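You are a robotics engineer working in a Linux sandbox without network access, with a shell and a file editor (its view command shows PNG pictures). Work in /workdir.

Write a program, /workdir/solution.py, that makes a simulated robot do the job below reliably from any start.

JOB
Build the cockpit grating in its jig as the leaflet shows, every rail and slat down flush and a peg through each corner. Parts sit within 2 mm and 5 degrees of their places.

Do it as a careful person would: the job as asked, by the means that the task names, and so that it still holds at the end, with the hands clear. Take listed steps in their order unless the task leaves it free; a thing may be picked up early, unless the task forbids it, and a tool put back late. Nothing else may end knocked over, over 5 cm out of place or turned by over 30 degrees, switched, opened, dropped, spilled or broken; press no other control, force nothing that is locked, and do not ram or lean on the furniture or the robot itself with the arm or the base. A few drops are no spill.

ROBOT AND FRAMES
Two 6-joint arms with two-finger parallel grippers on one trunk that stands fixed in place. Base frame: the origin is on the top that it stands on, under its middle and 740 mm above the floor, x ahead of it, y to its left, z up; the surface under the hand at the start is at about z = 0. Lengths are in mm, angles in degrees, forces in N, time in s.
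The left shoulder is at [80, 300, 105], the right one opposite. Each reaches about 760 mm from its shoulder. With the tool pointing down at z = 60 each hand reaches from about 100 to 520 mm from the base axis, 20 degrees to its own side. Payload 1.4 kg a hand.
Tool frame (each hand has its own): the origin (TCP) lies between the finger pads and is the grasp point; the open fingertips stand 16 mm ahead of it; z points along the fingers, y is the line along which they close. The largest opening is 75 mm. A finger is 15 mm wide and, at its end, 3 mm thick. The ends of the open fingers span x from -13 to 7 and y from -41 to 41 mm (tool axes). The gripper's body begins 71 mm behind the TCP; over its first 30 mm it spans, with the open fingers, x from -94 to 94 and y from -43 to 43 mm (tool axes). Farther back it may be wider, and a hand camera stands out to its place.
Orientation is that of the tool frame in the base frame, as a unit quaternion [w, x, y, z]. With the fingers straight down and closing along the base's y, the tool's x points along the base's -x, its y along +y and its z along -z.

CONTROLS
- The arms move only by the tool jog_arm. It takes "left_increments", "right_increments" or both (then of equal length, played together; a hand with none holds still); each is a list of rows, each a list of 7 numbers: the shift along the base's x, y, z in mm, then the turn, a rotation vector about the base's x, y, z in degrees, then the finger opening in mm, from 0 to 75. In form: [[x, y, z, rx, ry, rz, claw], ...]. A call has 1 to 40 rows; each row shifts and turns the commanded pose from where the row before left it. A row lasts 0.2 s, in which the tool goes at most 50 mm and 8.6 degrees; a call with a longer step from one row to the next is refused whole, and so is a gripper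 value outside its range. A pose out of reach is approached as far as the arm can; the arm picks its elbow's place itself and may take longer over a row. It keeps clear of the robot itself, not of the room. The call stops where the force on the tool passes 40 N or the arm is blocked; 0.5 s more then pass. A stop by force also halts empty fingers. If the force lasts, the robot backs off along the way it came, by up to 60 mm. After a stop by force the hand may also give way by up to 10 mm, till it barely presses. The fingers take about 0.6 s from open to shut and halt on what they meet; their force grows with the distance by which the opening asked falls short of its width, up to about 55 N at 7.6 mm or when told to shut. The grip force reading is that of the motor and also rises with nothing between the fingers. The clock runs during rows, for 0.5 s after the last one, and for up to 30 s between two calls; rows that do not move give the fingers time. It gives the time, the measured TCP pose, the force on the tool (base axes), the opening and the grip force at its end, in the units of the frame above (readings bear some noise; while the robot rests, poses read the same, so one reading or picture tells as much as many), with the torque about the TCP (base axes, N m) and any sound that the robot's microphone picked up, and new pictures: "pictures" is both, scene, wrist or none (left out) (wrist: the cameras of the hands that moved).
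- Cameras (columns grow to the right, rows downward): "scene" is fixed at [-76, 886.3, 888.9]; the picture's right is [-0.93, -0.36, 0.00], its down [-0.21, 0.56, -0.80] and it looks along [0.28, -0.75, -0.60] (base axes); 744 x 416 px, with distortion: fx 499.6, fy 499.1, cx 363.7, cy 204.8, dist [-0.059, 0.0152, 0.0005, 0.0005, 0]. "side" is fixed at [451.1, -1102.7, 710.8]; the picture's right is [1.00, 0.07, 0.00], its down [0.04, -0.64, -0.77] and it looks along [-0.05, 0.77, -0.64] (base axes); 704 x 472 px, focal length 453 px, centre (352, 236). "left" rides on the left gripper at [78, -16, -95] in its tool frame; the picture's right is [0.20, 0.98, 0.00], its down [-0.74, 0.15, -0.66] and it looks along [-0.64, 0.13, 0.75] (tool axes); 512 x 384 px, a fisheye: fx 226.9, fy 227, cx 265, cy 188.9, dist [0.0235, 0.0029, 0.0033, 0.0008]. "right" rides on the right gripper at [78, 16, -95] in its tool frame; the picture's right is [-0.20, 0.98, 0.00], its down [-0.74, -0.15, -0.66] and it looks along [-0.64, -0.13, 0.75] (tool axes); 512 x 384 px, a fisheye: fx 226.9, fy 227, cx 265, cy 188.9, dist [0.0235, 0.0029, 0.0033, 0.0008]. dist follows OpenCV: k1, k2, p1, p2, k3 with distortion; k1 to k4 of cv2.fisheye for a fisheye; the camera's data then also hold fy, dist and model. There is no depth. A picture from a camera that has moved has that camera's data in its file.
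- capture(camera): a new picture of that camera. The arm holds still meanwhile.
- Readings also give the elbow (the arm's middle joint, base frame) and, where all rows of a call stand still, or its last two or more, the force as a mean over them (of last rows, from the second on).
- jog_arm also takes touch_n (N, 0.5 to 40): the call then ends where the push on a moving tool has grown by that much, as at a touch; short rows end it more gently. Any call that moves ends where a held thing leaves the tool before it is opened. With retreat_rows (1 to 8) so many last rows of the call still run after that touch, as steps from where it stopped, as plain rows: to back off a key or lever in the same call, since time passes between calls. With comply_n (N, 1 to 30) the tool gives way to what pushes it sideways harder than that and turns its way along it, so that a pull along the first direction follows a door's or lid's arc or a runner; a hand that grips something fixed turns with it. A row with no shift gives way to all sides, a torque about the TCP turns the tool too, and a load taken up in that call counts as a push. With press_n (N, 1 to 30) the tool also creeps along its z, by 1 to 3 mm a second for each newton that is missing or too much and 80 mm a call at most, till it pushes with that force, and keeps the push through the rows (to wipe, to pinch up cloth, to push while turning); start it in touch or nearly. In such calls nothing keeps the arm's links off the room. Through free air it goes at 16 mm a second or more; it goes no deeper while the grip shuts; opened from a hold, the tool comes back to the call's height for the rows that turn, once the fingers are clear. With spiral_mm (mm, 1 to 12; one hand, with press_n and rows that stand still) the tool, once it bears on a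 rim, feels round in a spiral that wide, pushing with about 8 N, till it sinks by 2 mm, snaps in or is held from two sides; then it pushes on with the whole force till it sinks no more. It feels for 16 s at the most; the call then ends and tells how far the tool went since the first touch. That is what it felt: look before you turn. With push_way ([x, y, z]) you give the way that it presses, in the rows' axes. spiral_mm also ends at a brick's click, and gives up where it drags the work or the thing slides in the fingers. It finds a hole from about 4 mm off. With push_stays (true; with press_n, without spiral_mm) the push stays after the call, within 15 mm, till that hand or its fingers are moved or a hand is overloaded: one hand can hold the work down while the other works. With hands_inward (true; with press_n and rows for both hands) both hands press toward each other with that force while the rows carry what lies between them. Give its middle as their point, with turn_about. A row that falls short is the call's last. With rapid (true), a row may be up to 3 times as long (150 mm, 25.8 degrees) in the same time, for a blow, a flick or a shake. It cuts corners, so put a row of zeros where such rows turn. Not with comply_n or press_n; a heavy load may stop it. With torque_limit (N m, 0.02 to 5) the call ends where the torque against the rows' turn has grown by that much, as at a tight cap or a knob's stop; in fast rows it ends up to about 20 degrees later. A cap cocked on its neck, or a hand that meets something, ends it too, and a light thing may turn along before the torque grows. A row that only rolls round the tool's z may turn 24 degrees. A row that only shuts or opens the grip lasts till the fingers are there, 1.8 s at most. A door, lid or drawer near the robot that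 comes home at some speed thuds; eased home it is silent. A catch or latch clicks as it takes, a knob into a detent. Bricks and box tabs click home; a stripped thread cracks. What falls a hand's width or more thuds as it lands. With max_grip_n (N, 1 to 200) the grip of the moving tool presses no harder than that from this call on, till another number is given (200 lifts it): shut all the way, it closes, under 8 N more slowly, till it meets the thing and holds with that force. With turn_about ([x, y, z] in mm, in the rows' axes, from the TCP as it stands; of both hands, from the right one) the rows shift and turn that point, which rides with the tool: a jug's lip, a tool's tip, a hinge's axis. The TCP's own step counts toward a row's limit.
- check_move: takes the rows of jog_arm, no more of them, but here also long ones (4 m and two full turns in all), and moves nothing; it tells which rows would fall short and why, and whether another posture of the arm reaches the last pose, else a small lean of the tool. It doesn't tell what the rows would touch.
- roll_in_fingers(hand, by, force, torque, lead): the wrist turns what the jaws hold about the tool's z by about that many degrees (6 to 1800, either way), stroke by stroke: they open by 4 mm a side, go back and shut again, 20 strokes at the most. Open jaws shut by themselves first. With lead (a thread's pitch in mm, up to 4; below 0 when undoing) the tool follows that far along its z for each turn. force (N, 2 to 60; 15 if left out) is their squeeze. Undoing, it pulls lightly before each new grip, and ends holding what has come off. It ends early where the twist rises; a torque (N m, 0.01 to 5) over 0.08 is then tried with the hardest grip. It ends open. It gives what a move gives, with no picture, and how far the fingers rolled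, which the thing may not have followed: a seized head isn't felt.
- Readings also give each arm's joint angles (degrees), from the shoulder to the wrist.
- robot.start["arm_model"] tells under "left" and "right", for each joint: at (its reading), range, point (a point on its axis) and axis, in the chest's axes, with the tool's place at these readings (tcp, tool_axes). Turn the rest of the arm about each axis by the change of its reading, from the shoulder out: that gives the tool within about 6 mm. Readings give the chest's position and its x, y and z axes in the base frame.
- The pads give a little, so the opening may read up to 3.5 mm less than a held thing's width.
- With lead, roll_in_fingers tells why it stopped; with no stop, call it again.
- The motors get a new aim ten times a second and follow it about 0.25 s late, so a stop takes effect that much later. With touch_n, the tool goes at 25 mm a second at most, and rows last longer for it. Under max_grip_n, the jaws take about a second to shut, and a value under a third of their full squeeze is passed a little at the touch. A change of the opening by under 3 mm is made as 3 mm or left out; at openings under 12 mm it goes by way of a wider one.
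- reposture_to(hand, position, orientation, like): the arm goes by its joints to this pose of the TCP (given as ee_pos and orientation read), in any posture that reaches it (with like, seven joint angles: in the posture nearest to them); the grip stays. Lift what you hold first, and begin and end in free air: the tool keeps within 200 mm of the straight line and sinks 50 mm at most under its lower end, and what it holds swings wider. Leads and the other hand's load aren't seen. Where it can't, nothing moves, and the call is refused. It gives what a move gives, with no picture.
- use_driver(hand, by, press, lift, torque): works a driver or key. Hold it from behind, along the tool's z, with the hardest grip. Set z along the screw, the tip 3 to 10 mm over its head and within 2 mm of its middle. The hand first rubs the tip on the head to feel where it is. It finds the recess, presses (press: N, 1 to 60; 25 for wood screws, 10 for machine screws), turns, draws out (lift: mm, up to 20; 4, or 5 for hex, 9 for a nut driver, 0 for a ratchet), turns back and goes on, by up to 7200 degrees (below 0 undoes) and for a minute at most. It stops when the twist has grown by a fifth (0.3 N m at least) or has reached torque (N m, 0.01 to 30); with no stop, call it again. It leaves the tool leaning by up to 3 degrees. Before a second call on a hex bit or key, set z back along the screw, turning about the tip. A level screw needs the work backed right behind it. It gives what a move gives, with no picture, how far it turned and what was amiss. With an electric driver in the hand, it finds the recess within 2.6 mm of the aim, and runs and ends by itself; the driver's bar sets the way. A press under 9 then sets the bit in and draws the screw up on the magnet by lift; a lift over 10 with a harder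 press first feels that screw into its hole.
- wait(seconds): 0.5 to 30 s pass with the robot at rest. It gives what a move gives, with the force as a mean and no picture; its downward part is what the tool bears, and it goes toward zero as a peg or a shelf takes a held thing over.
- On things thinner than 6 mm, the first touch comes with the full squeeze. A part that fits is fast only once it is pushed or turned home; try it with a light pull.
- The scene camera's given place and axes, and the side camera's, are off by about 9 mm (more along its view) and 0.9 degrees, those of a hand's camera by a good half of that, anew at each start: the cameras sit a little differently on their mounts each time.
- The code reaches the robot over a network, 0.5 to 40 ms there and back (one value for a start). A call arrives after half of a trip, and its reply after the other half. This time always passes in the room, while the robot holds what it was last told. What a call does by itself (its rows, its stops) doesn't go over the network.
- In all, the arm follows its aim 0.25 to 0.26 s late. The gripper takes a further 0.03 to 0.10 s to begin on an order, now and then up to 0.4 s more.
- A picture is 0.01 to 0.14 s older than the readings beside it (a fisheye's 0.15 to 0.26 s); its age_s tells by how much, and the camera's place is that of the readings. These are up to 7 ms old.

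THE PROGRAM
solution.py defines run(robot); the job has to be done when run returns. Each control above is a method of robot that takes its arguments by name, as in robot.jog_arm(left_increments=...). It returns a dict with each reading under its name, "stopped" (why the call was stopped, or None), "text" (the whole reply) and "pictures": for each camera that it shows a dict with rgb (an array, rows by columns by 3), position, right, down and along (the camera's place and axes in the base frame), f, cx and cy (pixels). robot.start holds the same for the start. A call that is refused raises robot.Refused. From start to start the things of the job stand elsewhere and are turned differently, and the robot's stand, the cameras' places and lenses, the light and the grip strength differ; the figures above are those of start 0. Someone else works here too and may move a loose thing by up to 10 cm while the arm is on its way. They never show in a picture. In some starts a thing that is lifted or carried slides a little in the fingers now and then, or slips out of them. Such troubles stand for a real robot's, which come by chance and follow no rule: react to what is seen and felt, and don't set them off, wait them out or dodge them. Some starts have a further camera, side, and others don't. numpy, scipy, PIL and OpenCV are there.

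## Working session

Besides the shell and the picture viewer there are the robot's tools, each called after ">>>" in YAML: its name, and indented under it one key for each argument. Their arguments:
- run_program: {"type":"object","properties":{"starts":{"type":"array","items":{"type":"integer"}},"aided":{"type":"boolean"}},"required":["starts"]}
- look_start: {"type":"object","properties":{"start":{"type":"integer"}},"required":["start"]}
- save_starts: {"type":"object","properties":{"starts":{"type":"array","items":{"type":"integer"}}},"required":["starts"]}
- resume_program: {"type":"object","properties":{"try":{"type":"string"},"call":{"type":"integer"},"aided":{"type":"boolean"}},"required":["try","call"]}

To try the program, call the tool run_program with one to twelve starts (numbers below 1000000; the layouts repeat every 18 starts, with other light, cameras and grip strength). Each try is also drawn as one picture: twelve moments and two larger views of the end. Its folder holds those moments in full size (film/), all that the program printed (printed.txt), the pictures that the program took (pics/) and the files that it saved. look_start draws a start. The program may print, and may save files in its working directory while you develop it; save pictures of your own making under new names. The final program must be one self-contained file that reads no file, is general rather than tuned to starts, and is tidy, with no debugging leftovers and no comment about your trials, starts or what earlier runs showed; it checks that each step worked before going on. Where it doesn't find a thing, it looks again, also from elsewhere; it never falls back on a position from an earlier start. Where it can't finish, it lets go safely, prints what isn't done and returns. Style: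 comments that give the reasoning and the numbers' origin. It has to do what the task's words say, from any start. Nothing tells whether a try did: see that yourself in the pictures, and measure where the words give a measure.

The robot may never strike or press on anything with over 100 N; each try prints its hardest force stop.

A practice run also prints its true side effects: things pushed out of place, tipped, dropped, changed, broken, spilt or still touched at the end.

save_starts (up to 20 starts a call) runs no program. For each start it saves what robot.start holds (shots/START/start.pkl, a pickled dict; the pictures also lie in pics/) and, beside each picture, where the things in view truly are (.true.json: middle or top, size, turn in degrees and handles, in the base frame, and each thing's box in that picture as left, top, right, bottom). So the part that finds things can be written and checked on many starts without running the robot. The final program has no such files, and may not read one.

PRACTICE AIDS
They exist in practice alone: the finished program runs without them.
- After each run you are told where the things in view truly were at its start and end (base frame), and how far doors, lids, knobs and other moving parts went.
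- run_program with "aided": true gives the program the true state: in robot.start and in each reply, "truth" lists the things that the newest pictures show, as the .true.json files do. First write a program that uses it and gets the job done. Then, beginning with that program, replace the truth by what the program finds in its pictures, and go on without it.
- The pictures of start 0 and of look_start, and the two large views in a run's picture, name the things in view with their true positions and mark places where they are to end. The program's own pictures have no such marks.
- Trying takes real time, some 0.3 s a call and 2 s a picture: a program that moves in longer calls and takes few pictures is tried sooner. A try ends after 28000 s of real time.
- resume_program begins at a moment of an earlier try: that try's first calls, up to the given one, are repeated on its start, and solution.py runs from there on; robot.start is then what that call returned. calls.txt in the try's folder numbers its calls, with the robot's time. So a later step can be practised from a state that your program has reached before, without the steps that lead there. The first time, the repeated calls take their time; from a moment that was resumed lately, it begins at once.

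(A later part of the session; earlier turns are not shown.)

```bash
cd /workdir; cat src/55_room.py src/60_plan.py src/65_fitting.py
```

```text
# ---------------------------------------------------------------- keeping clear of things

def finger_outline(heights):
    """Points round a finger at these values of the tool's z, with y = 0 on the pad; the inner ones come first."""
    x0, x1, thickness = (np.interp(heights, FINGER[::-1, 0], column) for column in FINGER[::-1, 1:].T)
    return np.concatenate([np.c_[x, thickness * outer, heights] for outer in (0, 1) for x in (x0, x1)])


def on_both_fingers(points, half_opening):
    points = points + np.multiply.outer(half_opening, [0, 1, 0])[..., None, :]
    return np.concatenate([points, points * [1, -1, 1]], -2)


FINGER_END = finger_outline(np.array([19.5, 16, 12, 6, 0, -7, -14, -22]))
FINGER_ROOT = finger_outline(np.array([-32, -44, -56]))
# The gripper's lower edges, and the camera's housing, a ball of 17 mm.
HAND_BODY = np.array([(x, y, -60) for x in np.linspace(-105, 5, 5) for y in np.linspace(-50, 50, 5) if x in (-105, 5) or abs(y) == 50]
                     + [(-105, y, -85) for y in (-50, 0, 50)], float)
CAMERA_BALL = np.r_[17 * np.eye(3), -17 * np.eye(3), [[12, 0, 12], [-40, 0, 10]]] + [0, 0, -5]
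# Balls of 40 mm along the forearm and the wrist: the link, and the place in it.
ARM_BALLS = ((2, (120, 0, 60)), (2, (180, 0, 60)), (3, (0, 0, 0)), (4, (0, 0, 0)), (5, (0, 0, -50)))
TALL = 1000


class Room:
    """Height maps of what the hands must keep clear of: a fine one for the fingers' ends, a generous one for the rest."""
    FINE, COARSE = Chart(1.5), Chart(4.0)

    def __init__(self, scene, *without):
        self.calibrations = scene.calibrations
        blocks = []
        for thing in scene.things:
            if thing.kind == JIG:
                blocks += [apply(thing.T, box_corners(lo, hi)) for lo, hi in zip(thing.shape.los, thing.shape.his)]
            elif thing.kind == LEAFLET:
                # Nothing reaches under the card, and its stand is as long as the card's shadow and half again.
                slopes = [apply(thing.T, box_corners([-6, -214, z], [0, 214, z])) for z in np.linspace(0, 300, 21)]
                back = thing.T[:3, 0] * [1, 1, 0] * 270
                blocks += [np.r_[low, high, slopes[0] + back] for low, high in zip(slopes, slopes[1:])]
            elif thing not in without:
                blocks += self.bar_blocks(thing)
        ring = Dowel.ring(np.arange(16) * np.pi / 8)
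        blocks.append(ring * 55 + [0, 0, TALL])                                 # the post between the arms
        for base in ARM_BASE.values():
            blocks += [base * [1, 1, 0] + ring * 62 + [0, 0, TALL], base * [1, 1, 0] + box_corners([-35, -100, 0], [35, 100, 10])]
        # Other benches with things on them adjoin this one, and a wall runs behind it.
        wall = scene.bench[:, 0].max() + 25
        blocks.append(box_corners([wall, Chart.LOW[1], 0], [*Chart.HIGH, TALL]))
        self.fine, self.coarse = (self.draw(chart, blocks, scene.bench, margin)
                                  for chart, margin in ((self.FINE, 1.5), (self.COARSE, 12)))

    @staticmethod
    def bar_blocks(thing):
        """An upright part as it is, laps and all; any other as its box."""
        if thing.kind in (LONG_RAIL, SHORT_RAIL) and thing.T[2, 2] > 0.9:
            return [apply(thing.T, box_corners(lo, hi)) for lo, hi in zip(thing.shape.los, thing.shape.his)]
        return [apply(thing.T, thing.shape.skin())] if thing.kind == PEG else [thing.corners]

    @staticmethod
    def draw(chart, blocks, bench, margin):
        heights = chart.grow(chart.outline(bench), 16) * np.float32(-50) + 50
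        for block in sorted(blocks, key=lambda block: block[:, 2].max()):
            chart.fill(heights, block, block[:, 2].max())
        return chart.grow(heights, margin)

    def clear(self, points, fine=False, floor=0.0):
        """The least height of each set of points over what lies under them."""
        ground = self.fine[self.FINE.index(points)] if fine else self.coarse[self.COARSE.index(points)]
        return (points[..., 2] - np.maximum(ground, floor)).min(-1)

    def headroom(self, hand, q, tools, half_opening, floor=0.0):
        """The clearance of all of the arm but the fingers' ends."""
        calibration = self.calibrations[hand]
        body = np.r_[HAND_BODY, CAMERA_BALL + calibration.nominal[:3, 3]]
        frames = links(hand, q)
        balls = np.stack([apply(frames[link], place) for link, place in ARM_BALLS], -2)
        rims = np.concatenate([balls + step for step in ([30, 0, -40], [-30, 0, -40], [0, 30, -40], [0, -30, -40])], -2)
        # The arm doesn't stand in its own way.
        rims[..., 2] += 2 * TALL * (np.linalg.norm((rims - ARM_BASE[hand])[..., :2], axis=-1) < 80)
        parts = apply(tools, body), apply(tools, on_both_fingers(FINGER_ROOT, half_opening)), rims
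        return self.clear(np.concatenate(parts, -2), floor=floor)

    def rate(self, hand, tools, widths):
        """The cost of gripping or letting go at these tool poses, infinite if impossible, and the gap for each finger."""
        calibration = self.calibrations[hand]
        costs, gaps = np.full(len(tools), np.inf), np.zeros(len(tools))
        # The fingers come from above and close about level.
        at = np.flatnonzero((tools[:, 2, 2] < -0.4) & (np.abs(tools[:, 2, 1]) < 0.45))
        at = at[joint_room(solve_joints(hand, tools[at])) > -8 * DEG]
        q = calibration.joints(tools[at])
        spare = joint_room(q)
        at, q, spare = (values[spare > 2 * DEG] for values in (at, q, spare))
        tools, half = tools[at], np.broadcast_to(widths, len(costs))[at] / 2
        head = self.headroom(hand, q, tools, half + 6)
        cost = np.where(head > 2, 1.5 * ramp(spare, 16 * DEG, 2 * DEG) ** 2 + ramp(head, 16, 2), np.inf)
        # Room beside a finger and along it, the gap that this allows, and what less room would cost.
        free = self.clear(apply(tools, on_both_fingers(FINGER_END, half)), fine=True) > 1
        outer = FINGER_END[len(FINGER_END) // 2:]
        lengthwise = np.repeat([-1, 1], len(outer) // 2)[:, None] * [1, 0, 0]
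        for beside, along, gap, penalty in ((4.5, 0, 3.5, np.inf), (9, 1, 5.5, 1.2), (15, 3, 9.0, 0.4)):
            free &= self.clear(apply(tools, on_both_fingers(outer + along * lengthwise, half + beside)), fine=True) > 1
            cost[~free] += penalty
            gaps[at[free]] = gap
        costs[at] = cost
        return costs, gaps

    def clearance(self, arm, q, half_opening, floor=0.0):
        """The clearance of the whole arm and of its load at these joint angles."""
        tools = arm.calibration.tool(q)
        points = on_both_fingers(FINGER_END[::2], half_opening)
        if arm.load:
            lo, hi = arm.load.thing.shape.lo, arm.load.thing.shape.hi
            points = np.r_[points, apply(arm.hold, np.linspace(box_corners(lo, hi)[:4], box_corners(lo, hi)[4:], 11).reshape(-1, 3))]
        return np.minimum(self.headroom(arm.hand, q, tools, half_opening, floor), self.clear(apply(tools, points), floor=floor))

    def route(self, arm, goal, half_opening):
        """Joint angles to pass on the way to a goal: the best of many ways through two points drawn toward a high posture."""
        rng = np.random.default_rng(0)
        shares = np.clip(np.sort(rng.uniform(-0.4, 1.4, (250, 2, 6)), axis=1), 0, 1)
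        together = rng.random(len(shares)) < 0.6
        shares[together] = shares[together][..., :1]
        vias = arm.q + shares * (goal - arm.q)
        high = np.c_[rng.uniform(-20, 25, len(vias)), rng.uniform(-15, 20, len(vias)), rng.uniform(-30, -5, len(vias))] * DEG
        pull = rng.random((len(vias), 1, 1)) ** 2 * rng.uniform(0.5, 1, (len(vias), 2, 1))
        vias[..., 1:4] += pull * (high[:, None] - vias[..., 1:4])
        ways = np.concatenate([np.broadcast_to(arm.q, (len(vias), 1, 6)), vias, np.broadcast_to(goal, (len(vias), 1, 6))], 1)
        q = np.concatenate([np.linspace(ways[:, k], ways[:, k + 1], 14, axis=1) for k in range(3)], 1)
        # Someone may have stood a peg anywhere. The ends of the way are given, so no more room than theirs is asked.
        clear = self.clearance(arm, q, half_opening, floor=PEG_LENGTH)
        tips = apply(arm.calibration.tool(q), TIP)
        steps = np.linalg.norm(np.diff(tips, axis=1), axis=2) + 60 * np.abs(np.diff(q, axis=1)).max(2)
        gone = np.pad(np.cumsum(steps, axis=1), ((0, 0), (1, 0)))
        wanted = np.minimum(np.minimum(clear[:, :1] + 0.1 * gone, clear[:, -1:] + 0.1 * (gone[:, -1:] - gone)), 24)
        lack = (wanted - clear).max(1)
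        # A load is carried low, so that it wouldn't fall far.
        best = np.argmin(40 * np.maximum(lack, 0) + gone[:, -1] + 3 * bool(arm.load) * tips[..., 2].mean(1))
        if lack[best] > 18:
            raise Mishap("no free way")
        return ways[best, 1:]
# ---------------------------------------------------------------- choosing grips and ways

def seat(x, y, yaw=0):
    return pose(rot_z(yaw * DEG), (x, y, BOARD_TOP))


# The parts' places in the jig's frame, in the leaflet's order; the rails' pockets face inward.
SEATS = {LONG_RAIL: [seat(0, 90, 180), seat(0, -90)],
         SHORT_RAIL: [seat(-132, 0, -90), seat(132, 0, 90)],
         PEG: [seat(x, y) for x in (-132, 132) for y in (-90, 90)],
         BEARER: [seat(0, k * PITCH) for k in (-1, 0, 1)],
         SLAT: [seat(k * PITCH, 0, 90) for k in range(-2, 3)]}
# What it costs to pick a part up and set it down once more, in the units of `Room.rate`.
TRIP = 2.2
# A part to fetch; the hand, and the part's turn, grip and width; the places where it may go, the cost of going
# on from each, the numbers of the seats that lead the list; and points to keep away from.
Trip = collections.namedtuple("Trip", "thing hand turn grip width places values seats shun", defaults=[()])
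Push = collections.namedtuple("Push", "thing hand tools end")


def about_middle(kind, R):
    middle = Thing(kind, None).middle
    return pose(R, middle - R @ middle)


class Grips:
    """The ways to hold a kind of part: tool poses in its frame with their widths and costs, and the part's symmetries."""

    def __init__(self, kind):
        self.kind, rows = kind, []
        if kind == PEG:
            turns = [rot_x(flip) @ rot_z(yaw * DEG) for flip in (0, np.pi) for yaw in range(0, 360, 15)]
            for pitch in (-30, -20, -10, 0, 10, 20, 30, 40, 46, 51, 54, 57):
                # The middle of the pads' ends lies on the axis, so that they hold the 14 mm that stay above the rails.
                R = rot_y(-pitch * DEG) @ DOWN
                rows.append((pose(R, [0, 0, 28.5] - R @ [0, 0, 9]), 2 * PEG_RADIUS, (abs(pitch - 10) / 45) ** 2))
        else:
            handed = kind in (LONG_RAIL, SHORT_RAIL)
            turns = [np.eye(3)] if handed else [np.eye(3), rot_z(np.pi)]
            rows = [row for k in range(4) for end in range(1 + handed)
                    for row in self.bar_grips(about_middle(kind, rot_x(k * np.pi / 2) @ rot_z(end * np.pi)), k)]
        self.poses, self.widths, self.costs = map(np.array, zip(*rows))
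        self.turns = np.array([about_middle(kind, R) for R in turns])

    def askew(self, angle):
        """The symmetries, leant either way along the line on which the fingers close; the squeeze rights the part."""
        pivot = np.array([0, 0, 28.5 if self.kind == PEG else BAR_HEIGHT / 2])
        return np.concatenate([self.turns @ motion(np.r_[sign * angle, np.zeros(5)], pivot) for sign in (-1, 1)])

    def bar_grips(self, face, quarters):
        """Grips on the full wood between two notches, from above the face that this turn brings up."""
        shape = SHAPES[self.kind]
        _, width, height = np.abs(face[:3, :3] @ (shape.hi - shape.lo))
        top = (BAR_HEIGHT + height) / 2
        outline = finger_outline(np.linspace(FINGER[0, 0], -10, 60))
        for pitch, (depth, weakness) in itertools.product((-20, -10, 0, 10, 20, 30, 38, 44), ((17, 0), (12, 0.3), (9, 0.8), (6.5, 2.5))):
            R = rot_y(-pitch * DEG) @ DOWN
            x, _, z = (outline @ R.T).T
            sunk = x[z < z.min() + depth]
            for along in np.array([-1.5, -0.5, 0.5, 1.5]) * PITCH:
                T = pose(R, (along - (sunk.min() + sunk.max()) / 2, 0, top - depth - z.min()))
                yield face @ T, width, weakness + 0.9 * (abs(along) > PITCH) + (abs(pitch - 5) / 45) ** 2


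GRIPS = {kind: Grips(kind) for kind in SEATS}


class Planner:
    """Finds the cheapest way for a part to a seat, by way of free spots on the bench if need be.

    One arm seldom reaches both a part and the jig with the same grip: bearers lie on the other arm's
    side, rails may face the wrong way and far parts can only be taken by their near end.
    """

    def __init__(self, scene):
        self.scene, self.rng = scene, np.random.default_rng(0)
        # Where a hand's fingertips were when something went wrong, and how the hand was turned.
        self.failures = []

    def rate(self, room, hand, tools, widths):
        costs, gaps = room.rate(hand, tools, widths)
        for failed, T in self.failures:
            costs += 1.5 * (failed == hand) * (np.abs((tools - T)[:, :3] * [80, 80, 80, 1]).max((1, 2)) < 25)
        return costs, gaps

    def table(self, room, grips, places, turns):
        """The cost at each place of each hand's grips, with the part taken in each of these turns."""
        parts = []
        for some in np.array_split(places, 1 + len(places) * len(turns) * len(grips.poses) // 12000):
            tools = some[:, None, None] @ turns[:, None] @ grips.poses
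            widths = np.broadcast_to(grips.widths, tools.shape[:3]).ravel()
            parts.append([self.rate(room, hand, tools.reshape(-1, 4, 4), widths)[0].reshape(tools.shape[:3]) for hand in HANDS])
        return np.concatenate(parts, 1).swapaxes(0, 1) + grips.costs / 2

    def open_seats(self, kind):
        taken = [thing.seat for thing in self.scene.of_kind(kind)]
        return [k for k in range(len(SEATS[kind])) if k not in taken]

    def seat_places(self, kind):
        """A peg is let go a little above its seat."""
        return self.scene.jig.T @ np.array(SEATS[kind])[self.open_seats(kind)] @ shift(z=4 * (kind == PEG))

    def spots(self, room, kind, count):
        """Free places on the bench, and what it costs to crowd other things there."""
        low, high = self.scene.bench.min(0), self.scene.bench.max(0)
        xy = self.rng.uniform(low + 40, high - 40, (12 * count, 2))
        reach = np.min([np.linalg.norm(xy - base[:2], axis=1) for base in ARM_BASE.values()], axis=0)
        xy = xy[(reach > 170) & (reach < 560)]
        places = pose(rot_z(self.rng.uniform(0, 2 * np.pi, len(xy))), np.c_[xy, np.zeros(len(xy))])
        costs = self.crowding(room, kind, places)
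        best = np.argsort(costs, kind="stable")[:min(count, np.isfinite(costs).sum())]
        return places[best], costs[best]

    @staticmethod
    def crowding(room, kind, places):
        half = SHAPES[kind].hi
        free = [room.clear(apply(places, np.array(list(itertools.product(
            np.linspace(-1, 1, 15) * (half[0] + spare), np.linspace(-1, 1, 4) * (half[1] + spare), [1.0]))))) > 0 for spare in (4, 20)]
        return np.where(free[0], 0.8 * ~free[1], np.inf)

    def onward(self, room, kind, count, seating):
        """Seats and this many spots; the cost of going on from each; and of each hand's grips to the best of them."""
        grips, places = GRIPS[kind], self.seat_places(kind)
        values = np.zeros(len(places))
        table = self.table(room, grips, places, grips.turns).min(2) + grips.costs / 2
        if count:
            spots, crowding = self.spots(room, kind, count)
            at_spots = self.table(room, grips, spots, grips.turns).min(2)
            places, table = np.r_[places, spots], np.r_[table, at_spots]
            values = np.r_[values, np.full(len(spots), np.inf)]
            for _ in range(3):
                values[-len(spots):] = TRIP + crowding + (at_spots + (table + values[:, None, None]).min(0)).min((1, 2))
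            values[:-len(spots)] = 0 if seating else np.inf
        return places, values, (table + values[:, None, None]).min(0)

    def origins(self, thing, turns, *moved):
        """The cost of each grip on a part where it lies, once these others are out of the way."""
        return self.table(Room(self.scene, thing, *moved), GRIPS[thing.kind], thing.T[None], turns)[0]

    def trip(self, things, askew=0.0, seating=True):
        """The best first trip for any of these parts of one kind, or None. Without `seating` it ends on a spot."""
        grips, room = GRIPS[things[0].kind], Room(self.scene)
        turns = grips.askew(askew) if askew else grips.turns
        origins = np.array([self.origins(thing, turns) for thing in things])
        for count in (0, 250, 900)[not seating:] if np.isfinite(origins).any() else ():
            places, values, onward = self.onward(room, grips.kind, count, seating)
            total = origins + onward[:, None]
            if total.min() < (np.inf if count else TRIP + 2):
                k, hand, turn, grip = np.unravel_index(total.argmin(), total.shape)
                return Trip(things[k], HANDS[hand], turns[turn], grips.poses[grip], grips.widths[grip], places, values,
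                            self.open_seats(grips.kind))
        return None

    def clearing(self, things):
        """A trip that takes away another part which is all that keeps one of these from being gripped."""
        for thing, other in itertools.product(things, self.scene.of_kind(*SEATS)):
            if other not in things and other.seat is None and np.linalg.norm(other.centre - thing.centre) < other.radius + 160:
                if np.isfinite(self.origins(thing, GRIPS[thing.kind].turns, other)).any():
                    trip = self.trip([other], seating=False)
                    if trip:
                        return trip._replace(shun=(thing.centre,))
        return None

    def destination(self, arm, trip, shun, lean=np.eye(4), lift=2):
        """Where to take the load as it is really held: its pose there, the fingers' gap, and the seat's number or None.

        It is to be let go with this `lean` in its own frame; fingers that reach too deep may stop it up to `lift` short.
        """
        room, kind = Room(self.scene), arm.load.thing.kind
        places = trip.places[:, None] @ GRIPS[kind].turns @ lean
        places[..., 2, 3] += trip.places[:, None, 2, 3] - apply(places, arm.load.thing.box)[..., 2].min(-1)
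        tools = shift(z=lift) @ places @ inverse(arm.hold)
        costs, gaps = (column.reshape(places.shape[:2])
                       for column in self.rate(room, arm.hand, tools.reshape(-1, 4, 4), arm.load.width))
        spots, extra = trip.places[len(trip.seats):], trip.values.copy()
        extra[len(trip.seats):] += self.crowding(room, kind, spots) + sum(
            5 * (np.linalg.norm(spots[:, :3, 3] - place, axis=1) < 250) for place in shun)
        costs += extra[:, None] + np.nan_to_num(0.15 * np.abs(arm.joints(tools) - arm.q).sum(-1))
        k, turn = np.unravel_index(costs.argmin(), costs.shape)
        return (places[k, turn], gaps[k, turn], dict(enumerate(trip.seats)).get(k)) if np.isfinite(costs.min()) else None

    def hook_poses(self, room, hand, tips):
        """Tool poses that put the shut fingertips at these points in turn, as upright as reach allows; or None."""
        x, y, _ = (tips - ARM_BASE[hand]).T
        leant = rot_z(np.arctan2(y, x))[:, None] @ rot_y(-np.arange(20, 64) * DEG)
        best, most = None, 3
        for spin in (0, 60, -60, 90, -90):
            R = leant @ rot_z(spin * DEG) @ DOWN
            tools = pose(R, tips[:, None] - R @ TIP)
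            reached = joint_room(self.scene.calibrations[hand].joints(tools)) > 3 * DEG
            if reached.any(1).all():
                tools = tools[np.arange(len(tips)), reached.argmax(1)]
                head = room.headroom(hand, self.scene.calibrations[hand].joints(tools), tools, 0.0).min()
                if head > most and room.clear(apply(tools, on_both_fingers(FINGER_END, 3.0)), fine=True).min() > 1:
                    best, most = tools, head
        return best

    def push(self, things):
        """The best way to swing one of these bars within reach: the bar, the hand, the fingers' poses in its frame, its end pose.

        A bar pushed at d from its middle turns about the point at d - sqrt(d^2 + l^2), with l half its length.
        """
        options = []
        for thing in things:
            room, grips, hi = Room(self.scene, thing), GRIPS[thing.kind], thing.shape.hi
            flat = pose(rot_z(heading(thing.T)), thing.T[:3, 3])
            for d, side, angle in itertools.product(np.array([-0.75, -0.4, 0.4, 0.75]) * hi[0], (-1, 1), (20, 35, 50, 65)):
                pivot = apply(flat, np.array([d - np.sign(d) * np.hypot(d, hi[0]), 0, 0]))
                moves = np.array([motion(np.r_[0, 0, -side * np.sign(d) * a * DEG, 0, 0, 0], pivot) for a in np.linspace(0, angle, 7)])
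                if room.clear(apply(moves @ thing.T, thing.shape.skin()) + [0, 0, 2], fine=True).min() > 0:
                    end = moves[-1] @ thing.T
                    reach = min(np.linalg.norm(end[:2, 3] - base[:2]) for base in ARM_BASE.values())
                    cost = min(self.table(room, grips, end[None], grips.turns).min(), 8) + reach / 100 + angle / 60
                    # A leant finger has to come down 16 mm behind the bar to hook it.
                    tips = apply(moves @ flat, np.array([d, side * (hi[1] + 16), 13]))
                    options.append((cost, thing, room, tips, end))
        for _, thing, room, tips, end in sorted(options, key=lambda option: option[0]):
            for hand in HANDS:
                tools = self.hook_poses(room, hand, tips)
                if tools is not None:
                    return Push(thing, hand, inverse(thing.T) @ tools, end)
        return None

    def viewpoints(self, place, count):
        """Hands and joint angles whose cameras look down on a place from different sides."""
        room, n, found = Room(self.scene), 3000, []
        lean = self.rng.uniform(0, 50 * DEG, n)
        R = rot_z(self.rng.uniform(0, 2 * np.pi, n)) @ rot_y(lean) @ rot_z(self.rng.uniform(0, 2 * np.pi, n)) @ DOWN
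        distance = self.rng.uniform(200, 360, n)
        # The fingers cover the picture's lower half, so the place is put 18 degrees above its middle.
        cameras = pose(R @ rot_x(-18 * DEG), place - R[:, :, 2] * distance[:, None])
        for hand, calibration in self.scene.calibrations.items():
            tools = cameras @ inverse(calibration.mount())
            q = calibration.joints(tools)
            at = np.flatnonzero(joint_room(q) > 4 * DEG)
            free = np.minimum(room.headroom(hand, q[at], tools[at], 0.0), room.clear(apply(tools[at], FINGER_END), floor=PEG_LENGTH))
            found += [(hand, q[k], cameras[k, :3, 3], lean[k] + distance[k] / 500) for k in at[free > 30]]
        chosen = []
        while found and len(chosen) < count:
            chosen.append(min(found, key=lambda new: new[3] + sum(
                ramp(np.linalg.norm(new[2] - old[2]), 160, 0) + (new[0] != old[0]) for old in chosen)))
        return [entry[:2] for entry in chosen]
# ---------------------------------------------------------------- how a part is worked into its seat
# The joints have under half a millimetre of play and no lead-in, and the arm is good to one or
# two. So a part comes down tilted and a little to one side, till its low edge hangs in the opening;
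# is pushed across till that edge meets the wall; and is levelled against the wall.
# A step is the part's x, y, z, roll and pitch from its seat, the force on it, and the rows it takes.

ASIDE, PRESS, SHOVE = 4.0, 4.0, 6.0


def into_corner(ends, sides, roll, pitch):
    """For a bar whose ends meet their walls at the height `ends`, and then its sides at `sides`."""
    return [(ASIDE, ASIDE, ends, roll, -pitch, 0, 0, -PRESS, 3),
            (0, ASIDE, ends - 2, roll, -pitch, -SHOVE, 0, -PRESS, 4),
            (0, ASIDE, sides + 1, roll, 0, -0.6 * SHOVE, 0, -PRESS, 4),
            (0, 0, sides, roll, 0, 0, -SHOVE, -PRESS, 4),
            (0, 0, sides - 3, 0, 0, 0, -SHOVE, -PRESS, 4),
            (0, 0, 0, 0, 0, 0, -0.4 * SHOVE, -6, 3)]


def wiggle(height, sideways, down):
    """Press, with a sideways force that goes round, to free what hangs on an edge."""
    return [(0, 0, height, 0, 0, sideways * np.cos(a), sideways * np.sin(a), -down, 2) for a in np.arange(5) * np.pi / 2]


STOP_HEIGHT, HALF = STOP_TOP - BOARD_TOP, BAR_HEIGHT / 2
FITTING = {
    LONG_RAIL: into_corner(STOP_HEIGHT, STOP_HEIGHT, 7, 1),
    SHORT_RAIL: into_corner(HALF, STOP_HEIGHT, 0, 1.5),
    BEARER: into_corner(BAR_HEIGHT, HALF, 8, 1.5),
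    # A slat finds the bearers' notches first, and then slides along in them till its own notches drop over the bearers.
    SLAT: [(ASIDE, ASIDE, BAR_HEIGHT, 8, 0, 0, 0, -PRESS, 3),
           (ASIDE, 0, BAR_HEIGHT - 1, 8, 0, 0, -SHOVE, -PRESS, 4),
           (ASIDE, 0, BAR_HEIGHT - 4, 0, 0, 0, -SHOVE, -PRESS, 4),
           (ASIDE, 0, HALF + 3, 0, -3, 0, -0.3 * SHOVE, -PRESS, 3),
           (0, 0, HALF + 2, 0, -3, -SHOVE, 0, -PRESS, 6),
           (0, 0, HALF - 3, 0, 0, -0.6 * SHOVE, 0, -PRESS, 4),
           (0, 0, 0, 0, 0, 0, 0, -6, 3)],
    PEG: [(3.5, 0, BAR_HEIGHT - 0.5, 0, -13, 0, 0, -PRESS, 3),
          (0, 0, BAR_HEIGHT - 1, 0, -13, -4, 0, -PRESS, 4),
          (0, 0, BAR_HEIGHT - 4, 0, 0, -3, 0, -0.7 * PRESS, 5)]}


def peck(angle):
    """Take a peg from the upper rail's hole into the lower one's.

    It sticks on the lap between them if it comes down with any force sideways. So it is lifted off the
    lap, nudges the upper rail to where it can spring back from, and goes down free.
    """
    x, y = 5 * np.cos(angle), 5 * np.sin(angle)
    return [(0, 0, HALF + 4.5, 0, 0, 0, 0, 0, 3), (0, 0, HALF + 4.5, 0, 0, x, y, 0, 3), (0, 0, HALF + 4.5, 0, 0, 0, 0, 0, 3),
            (0, 0, HALF, 0, 0, 0, 0, -2, 3), (0, 0, 0, 0, 0, 0, 0, -PRESS, 3), (0, 0, 0, 0, 0, 0, 0, -PRESS, 1)]


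def as_steps(rows, along=1, across=1):
    """Offsets from the seat, forces and rows, mirrored by these two signs."""
    rows = np.array(rows) * [along, across, 1, across, along, along, across, 1, 1]
    return [(pose(rot_y(row[4] * DEG) @ rot_x(row[3] * DEG), row[:3]), row[5:8], int(row[8])) for row in rows]


def fitting_steps(kind, along, across):
    """The first step is where the part touches down."""
    if kind == PEG:
        # A peg has no length or width, so its second sign stands for a quarter turn of the way in.
        turn = pose(rot_z((1 - across) * np.pi / 4))
        return [(turn @ offset @ inverse(turn), turn[:3, :3] @ force, rows)
                for offset, force, rows in as_steps(FITTING[PEG] + peck(0), along)]
    return as_steps(FITTING[kind] + wiggle(0, 4, 9) + [(0, 0, 0, 0, 0, 0, 0, -5, 2)], along, across)
```

```bash
cd /workdir; cat src/70_job.py; cat dev/z.py
```

```text
# ---------------------------------------------------------------- the job

HOVER = 55.0                       # over a grip or a seat: the highest thing, a seated peg, stands 46 mm high
OUTWARD = {"left": 1, "right": -1}


def parked(hand):
    """Folded and turned away from the other arm's work."""
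    return np.array([80 * OUTWARD[hand], -10, 10, -10, 0, 0]) * DEG


class Job:
    """Does one step at a time, always the one that the scene as last seen calls for."""

    def __init__(self, robot):
        self.robot, self.scene = robot, Scene()
        self.arms = {hand: Arm(robot, self.scene.calibrations[hand]) for hand in HANDS}
        self.planner = Planner(self.scene)
        # Places where something went missing or couldn't be made out.
        self.leads = []
        self.trip, self.active, self.surveys = None, None, 0
        self.finger_pictures = {hand: [robot.start["pictures"][hand]["rgb"]] for hand in HANDS}

    # ------------------------------------------------------------ moving

    def rise(self, arm):
        """Go straight up till fingers and load are above all that stands on the bench."""
        points = apply(arm.hold, arm.load.thing.box) if arm.load else TIP[None]
        height = HOVER + 5 - apply(arm.tool, points)[:, 2].min()
        if height > 8:
            start = arm.tool
            arm.follow([arm.joints(arm.raised(start, share * height)) for share in (0.2, 0.4, 0.7, 1)], 14)

    def travel(self, arm, goal, claw=None):
        if self.active not in (None, arm):
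            self.park(self.active)
        self.active = arm
        self.rise(arm)
        arm.drift = np.eye(4)
        opening = arm.opening if claw is None else max(claw, arm.opening)
        arm.follow(Room(self.scene).route(arm, goal, opening / 2), claw=claw)

    def park(self, arm):
        self.travel(arm, parked(arm.hand))
        self.active = None

    # ------------------------------------------------------------ looking

    def look(self, arm, slack=1.0):
        """Learn from a picture. Parts that should be plain to see but aren't are given up, to be sought anew."""
        view = arm.view()
        learnt = self.scene.observe(view, arm.load, slack=slack) or self.scene.observe(view, arm.load, 4, 3 * slack)
        arm.drift = view.T @ inverse(arm.calibration.camera(arm.q, arm.way)) if learnt else np.eye(4)
        for thing in self.scene.of_kind(*SEATS) if view.edges else ():
            share, count = view.edges.agreement(thing)
            if share < 0.3 and count > (12 if thing.kind == PEG else 30) and view.sight_of(thing) > 0.6 and thing.seat is None:
                self.lose(thing)
        return view

    def lose(self, thing):
        self.leads.append(thing.centre)
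        self.scene.remove(thing)

    def look_before_acting(self, arm):
        self.look(arm)
        if self.leads:
            raise Mishap("something has been moved")

    def learn_fingers(self, arm):
        """Tie the camera to the fingers, once pictures against different backgrounds show both tips."""
        pictures = self.finger_pictures[arm.hand]
        arm.grip(75)
        view = arm.view()
        pictures.append(view.rgb)
        tips = find_fingertips(pictures, view.lens, arm.calibration.mount(), arm.opening) if len(pictures) > 2 else None
        if tips is not None:
            self.scene.learn_mount(arm.hand, view.lens, tips, arm.opening)
            del self.finger_pictures[arm.hand]

    def sweep(self, arm):
        """Eight pictures straight down from 350 mm, round the arm's base; each survey takes them from other places."""
        views, out, offset = [], OUTWARD[arm.hand], (0, 15, -15)[self.surveys % 3]
        for side, turn in ((1, 85), (1, 40), (1, -5), (1, -50), (-1, -45), (-1, 0), (-1, 45), (-1, 90)):
            q = np.array([(turn + offset) * out, 10, -8, -6, 36 * side * out, -90 * side * out]) * DEG
            if self.scene.bench is None:
                arm.follow([q])
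            else:
                self.travel(arm, q)
            if arm.hand in self.finger_pictures and len(views) >= 2:
                self.learn_fingers(arm)
            # Shut fingers hide far less.
            if arm.claw:
                arm.grip(0)
            views.append(arm.view())
        return views

    def first_survey(self):
        """Before anything is known, the arms move only high above the bench."""
        scene, views = self.scene, []
        for arm in self.arms.values():
            arm.follow([np.r_[arm.q[0], np.array([10, -8, -6]) * DEG, arm.q[4:]], parked(arm.hand)])
        for arm in self.arms.values():
            views += self.sweep(arm)
            arm.follow([parked(arm.hand)])
        self.surveys += 1
        for view in views:
            view.reset()
        calibrate_on_jig(scene, views)
        if scene.jig:
            for view in sorted(views, key=lambda view: -view.sight_of(scene.jig)):
                scene.observe(view, tries=2)
            for view in views:
                view.reset()
            find_leaflet(scene, views)
            find_bench(scene, views)
            self.leads = find_parts(scene, views)
            # Each part, seen from several sides, improves the calibration far from the jig.
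            for view in views:
                scene.observe(view)

    def survey(self):
        views = [view for arm in self.arms.values() for view in self.sweep(arm)]
        self.surveys += 1
        for view in views:
            self.scene.observe(view, tries=2)
        if self.scene.absent(LEAFLET):
            find_leaflet(self.scene, views)
        self.leads = find_parts(self.scene, views)

    def inspect(self, place):
        """Look for absent parts round a place, from one side after another."""
        views = []
        for hand, q in self.planner.viewpoints(place * [1, 1, 0], 3):
            self.travel(self.arms[hand], q, claw=0)
            views.append(self.look(self.arms[hand]))
            if len(views) > 1:
                find_parts(self.scene, views)
                if not any(map(self.scene.absent, SEATS)):
                    break

    # ------------------------------------------------------------ handling

    def fetch(self, trip):
        arm, thing = self.arms[trip.hand], trip.thing

        def goal():
            return thing.T @ trip.turn @ trip.grip

        def opening():
            costs, gaps = Room(self.scene, thing).rate(arm.hand, goal()[None], trip.width)
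            if not np.isfinite(costs[0]):
                raise Mishap("there is less room for the hand than it seemed")
            return trip.width + 2 * gaps[0]

        self.travel(arm, arm.calibration.joints(arm.raised(goal(), HOVER)), opening())
        self.look_before_acting(arm)
        arm.glide(arm.raised(goal(), 26), 15, within=3)
        self.look_before_acting(arm)
        claw = opening()
        if claw != arm.claw:
            arm.grip(claw)
        # The fingers' gap is what the hand may be off by as it passes the part's top.
        arm.glide(arm.raised(goal(), 20), 8, within=(claw - trip.width) / 5)
        arm.glide(goal(), 7, within=1.3)
        if arm.miss(goal()) > 4:
            raise Mishap("the fingers were held up")
        arm.grip(0)
        # The pads give by up to 3.5 mm.
        if not -4 < arm.opening - trip.width < 3:
            arm.grip(claw)
            self.scene.loosen(thing, ON_THE_BENCH * 2)
            raise Mishap("the grip missed")
        # The squeeze has centred the part and squared it with the pads.
        planned = inverse(trip.grip)
        twist = twist_between(planned, inverse(arm.tool) @ thing.T @ trip.turn, TIP) * [0, 1, 0, 1, 0, 1]
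        self.scene.remove(thing)
        self.trip, arm.load = trip, Load(thing, arm.calibration.mount(), motion(twist, TIP) @ planned, trip.width)
        self.rise(arm)
        self.look(arm)

    def deliver(self, arm):
        """Take the load to its seat or a step nearer; failing that to any free spot, crooked as it may be held."""
        planner, trip, shun = self.planner, self.trip, [*self.leads, *self.trip.shun]
        choice = planner.destination(arm, trip, shun)
        if not choice:
            places, values, _ = planner.onward(Room(self.scene), arm.load.thing.kind, 900, False)
            seats = planner.open_seats(arm.load.thing.kind)
            trip = trip._replace(places=places[len(seats):], values=np.minimum(values[len(seats):], 50), seats=[])
            choice = (planner.destination(arm, trip, shun, lift=6)
                      or planner.destination(arm, trip, shun, trip.grip @ arm.hold, lift=15))
        if not choice:
            raise Mishap("there is no place for the part")
        place, gap, number = choice
        if number is None:
            self.set_down(arm, place, gap)
        else:
            self.put_in(arm, place, gap, number)

    def bring(self, arm, place):
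        self.travel(arm, arm.calibration.joints(arm.raised(place @ inverse(arm.hold), HOVER)))
        self.look(arm)

    def let_go(self, arm, gap, T, doubt):
        """Open the fingers on a part that then rests about at T, and look at it from above."""
        thing, width = arm.load.thing, arm.load.width
        arm.relax()
        arm.load, thing.T = None, T
        self.scene.add(thing, doubt)
        arm.grip(width + 2 * gap)
        self.rise(arm)
        self.look(arm)

    def set_down(self, arm, place, gap):
        known = len(self.leads)
        self.bring(arm, place)
        if len(self.leads) > known:
            raise Mishap("something has been moved")
        tool, thing = place @ inverse(arm.hold), arm.load.thing
        arm.glide(arm.raised(tool, 8), 14, within=3)
        arm.work([(shift(z=-1) @ tool, apply(tool, TIP), (0, 0, force), 3) for force in (0, -1.5)])
        T = shift(*((arm.tool @ arm.hold)[:2, 3] - place[:2, 3])) @ place
        self.let_go(arm, gap, T, ON_THE_BENCH)

    def misfit(self, thing, number):
        """How far a part's corners are from their places in a seat: the most sideways, and the most upward."""
        turns = GRIPS[thing.kind].turns
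        points = thing.box * [0, 0, 1] if thing.kind == PEG else thing.box
        offsets = apply(inverse(self.scene.jig.T) @ thing.T, points) - apply(SEATS[thing.kind][number] @ turns, points)
        offset = offsets[np.abs(offsets).sum((1, 2)).argmin()]
        return np.abs(offset[:, :2]).max(), offset[:, 2].max()

    def mirrors(self, arm, place):
        """The signs with which there is room for the fitting, those first that suit the grip and the arm's reach."""
        kind, room, costs = arm.load.thing.kind, Room(self.scene), {}
        # A short rail has a wall only on its inner side till it is nearly down.
        for mirror in itertools.product((1, -1), (-1,) if kind == SHORT_RAIL else (1, -1)):
            tools = np.array([place @ offset for offset, _, _ in fitting_steps(kind, *mirror)]) @ inverse(arm.hold)
            q = arm.calibration.joints(tools)
            head = np.nan_to_num(room.headroom(arm.hand, q, tools, arm.opening / 2)).min()
            # With the low end on the grip's side, the press has less leverage to pivot the part in the fingers.
            leverage = mirror[1] < 0 if kind == PEG else mirror[0] * apply(inverse(arm.hold), TIP)[0] > 0
            if head > -2 and joint_room(q).min() > -DEG:
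                costs[mirror] = 2 * ramp(joint_room(q).min(), 10 * DEG, 0) + 3 * ramp(head, 10, 0) + leverage
        return sorted(costs, key=costs.get)

    @staticmethod
    def run_steps(arm, place, steps):
        arm.work([(place @ offset @ inverse(arm.hold), (place @ offset)[:3, 3], place[:3, :3] @ force, rows)
                  for offset, force, rows in steps])

    def work_in(self, arm, place, mirror):
        steps, thing = fitting_steps(arm.load.thing.kind, *mirror), arm.load.thing
        # The tilted part's low corner hangs below its middle.
        touch = steps[0][0]
        dip = -(thing.box @ touch[:3, :3].T)[:, 2].min()
        arm.glide(arm.raised(place @ touch @ inverse(arm.hold), dip + 10), 12, within=2.5)
        self.look(arm)
        if mirror not in self.mirrors(arm, place):
            return
        arm.glide(arm.raised(place @ touch @ inverse(arm.hold), dip + 3), 6, within=1.3)
        self.run_steps(arm, place, [(touch, np.zeros(3), 3), *steps])
        for angle in np.arange(1, 6) * 0.8 * np.pi if thing.kind == PEG else ():
            if 5 < (inverse(place) @ arm.tool @ arm.hold)[2, 3] < HALF + 5:
                self.run_steps(arm, place, as_steps(peck(angle)))

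    def put_in(self, arm, place, gap, number):
        thing = arm.load.thing
        place = shift(z=(self.scene.jig.T @ SEATS[thing.kind][number])[2, 3] - min(apply(place, thing.box)[:, 2])) @ place
        jig = self.scene.jig.T
        self.bring(arm, place)
        for mirror in (self.mirrors(arm, place) * 4)[:4]:
            self.work_in(arm, self.scene.jig.T @ inverse(jig) @ place, mirror)
            # Under strain the joints' play puts the hand some millimetres off its readings.
            self.look(arm, slack=6)
            sideways, high = self.misfit(thing, number)
            # The fingertips meet the rail before a peg is quite down.
            if (sideways < 7 and high < 6.5) if thing.kind == PEG else (sideways < 3 and high < 3.5):
                break
            arm.relax()
            arm.drift = np.eye(4)
            self.rise(arm)
        else:
            self.planner.failures.append((arm.hand, place @ inverse(arm.hold)))
            self.trip.values[:len(self.trip.seats)] = np.inf
            raise Mishap("the part doesn't go in")
        self.let_go(arm, gap, self.scene.jig.T @ inverse(jig) @ place, spread(0.7, [1, 1, 2]))
        if thing in self.scene.things:
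            self.accept(thing, number)

    def accept(self, thing, number):
        """Count a part as seated if it is seen flush; the jig's play is then all that it can be off by."""
        sideways, high = self.misfit(thing, number)
        if sideways < 3 and high < (4 if thing.kind == PEG else 2.5):
            thing.seat = number
            seats = self.scene.jig.T @ SEATS[thing.kind][number] @ GRIPS[thing.kind].turns
            thing.T = seats[np.abs((seats - thing.T) * [50, 50, 50, 1]).sum((1, 2)).argmin()]
            self.scene.tie(thing, self.scene.jig, spread([0.05, 0.05, 0.15], [0.3, 0.3, 0.1]))

    def swing(self, push):
        """Hook a bar with the shut fingers and draw one end of it round, so that it can be gripped."""
        arm, thing = self.arms[push.hand], push.thing
        self.travel(arm, arm.calibration.joints(arm.raised(thing.T @ push.tools[0], HOVER)), claw=0)
        self.look_before_acting(arm)
        arm.glide(arm.raised(thing.T @ push.tools[0], 22), 12, within=3)
        self.look_before_acting(arm)
        tools = thing.T @ push.tools
        arm.glide(arm.raised(tools[0], 5), 7, within=2.5)
        thing.T = push.end
        self.lose(thing)
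        # Pressing harder than 2 N rolls the bar over.
        arm.work([(T, apply(T, TIP), (0, 0, -1.0), 4) for T in tools])
        arm.glide(arm.raised(blend(tools[-1], tools[-2], 0.5), 12), 8)

    # ------------------------------------------------------------ the whole

    def unseated(self, kind):
        return [thing for thing in self.scene.of_kind(kind) if thing.seat is None]

    def advance(self, kind):
        """Bring one part of this kind nearer to its seat. False if there is no way to."""
        things, planner = self.unseated(kind), self.planner
        ways = (lambda: planner.trip(things), lambda: planner.trip(things, 12 * DEG, seating=False),
                lambda: kind != PEG and planner.push(things), lambda: planner.clearing(things),
                lambda: planner.trip(things, 22 * DEG, seating=False))
        plan = next(filter(None, (way() for way in ways)), None) if things else None
        if isinstance(plan, Trip):
            self.fetch(plan)
        elif plan:
            self.swing(plan)
        return bool(plan)

    def step(self):
        """Do what is next. False when all is done or nothing more can be."""
        scene = self.scene
        absent = any(map(scene.absent, SEATS))
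        kind = next(filter(self.planner.open_seats, SEATS), None)
        if not scene.jig:
            self.first_survey()
            return self.surveys < 3 or scene.jig
        if self.active and self.active.load:
            self.deliver(self.active)
        elif self.leads:
            place = self.leads.pop()
            if absent:
                self.inspect(place)
        elif not kind:
            return False
        elif absent and self.surveys < 2 or not self.advance(kind):
            if not scene.absent(kind) or self.surveys > 5:
                return False
            self.survey()
        return True

    def recover(self):
        """After a mishap: note a dropped part, and keep the next plan from repeating the same move."""
        arm = self.active
        if arm and arm.load and arm.opening < arm.load.width - 5:
            self.leads.append(apply(arm.tool @ arm.hold, arm.load.thing.middle))
            arm.load = None
        elif arm and not self.leads:
            self.planner.failures.append((arm.hand, arm.tool))

    def run(self):
        # The job takes about 40 steps when nothing goes wrong.
        for _ in range(160):
            try:
                if not self.step():
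                    break
            except (Mishap, self.robot.Refused):
                self.recover()
        if self.active:
            self.park(self.active)
        left = [f"{len(self.planner.open_seats(kind))} x {kind}" for kind in SEATS if self.planner.open_seats(kind)]
        print("Not done: " + ", ".join(left) if left else "The grating is built.")


def run(robot):
    Job(robot).run()
SEATS[PEG]=SEATS.pop(PEG)
_fs=Load.follow_slide
def _nofs(s,view,things):
    if s.thing.kind!=PEG: _fs(s,view,things)
Load.follow_slide=_nofs
```

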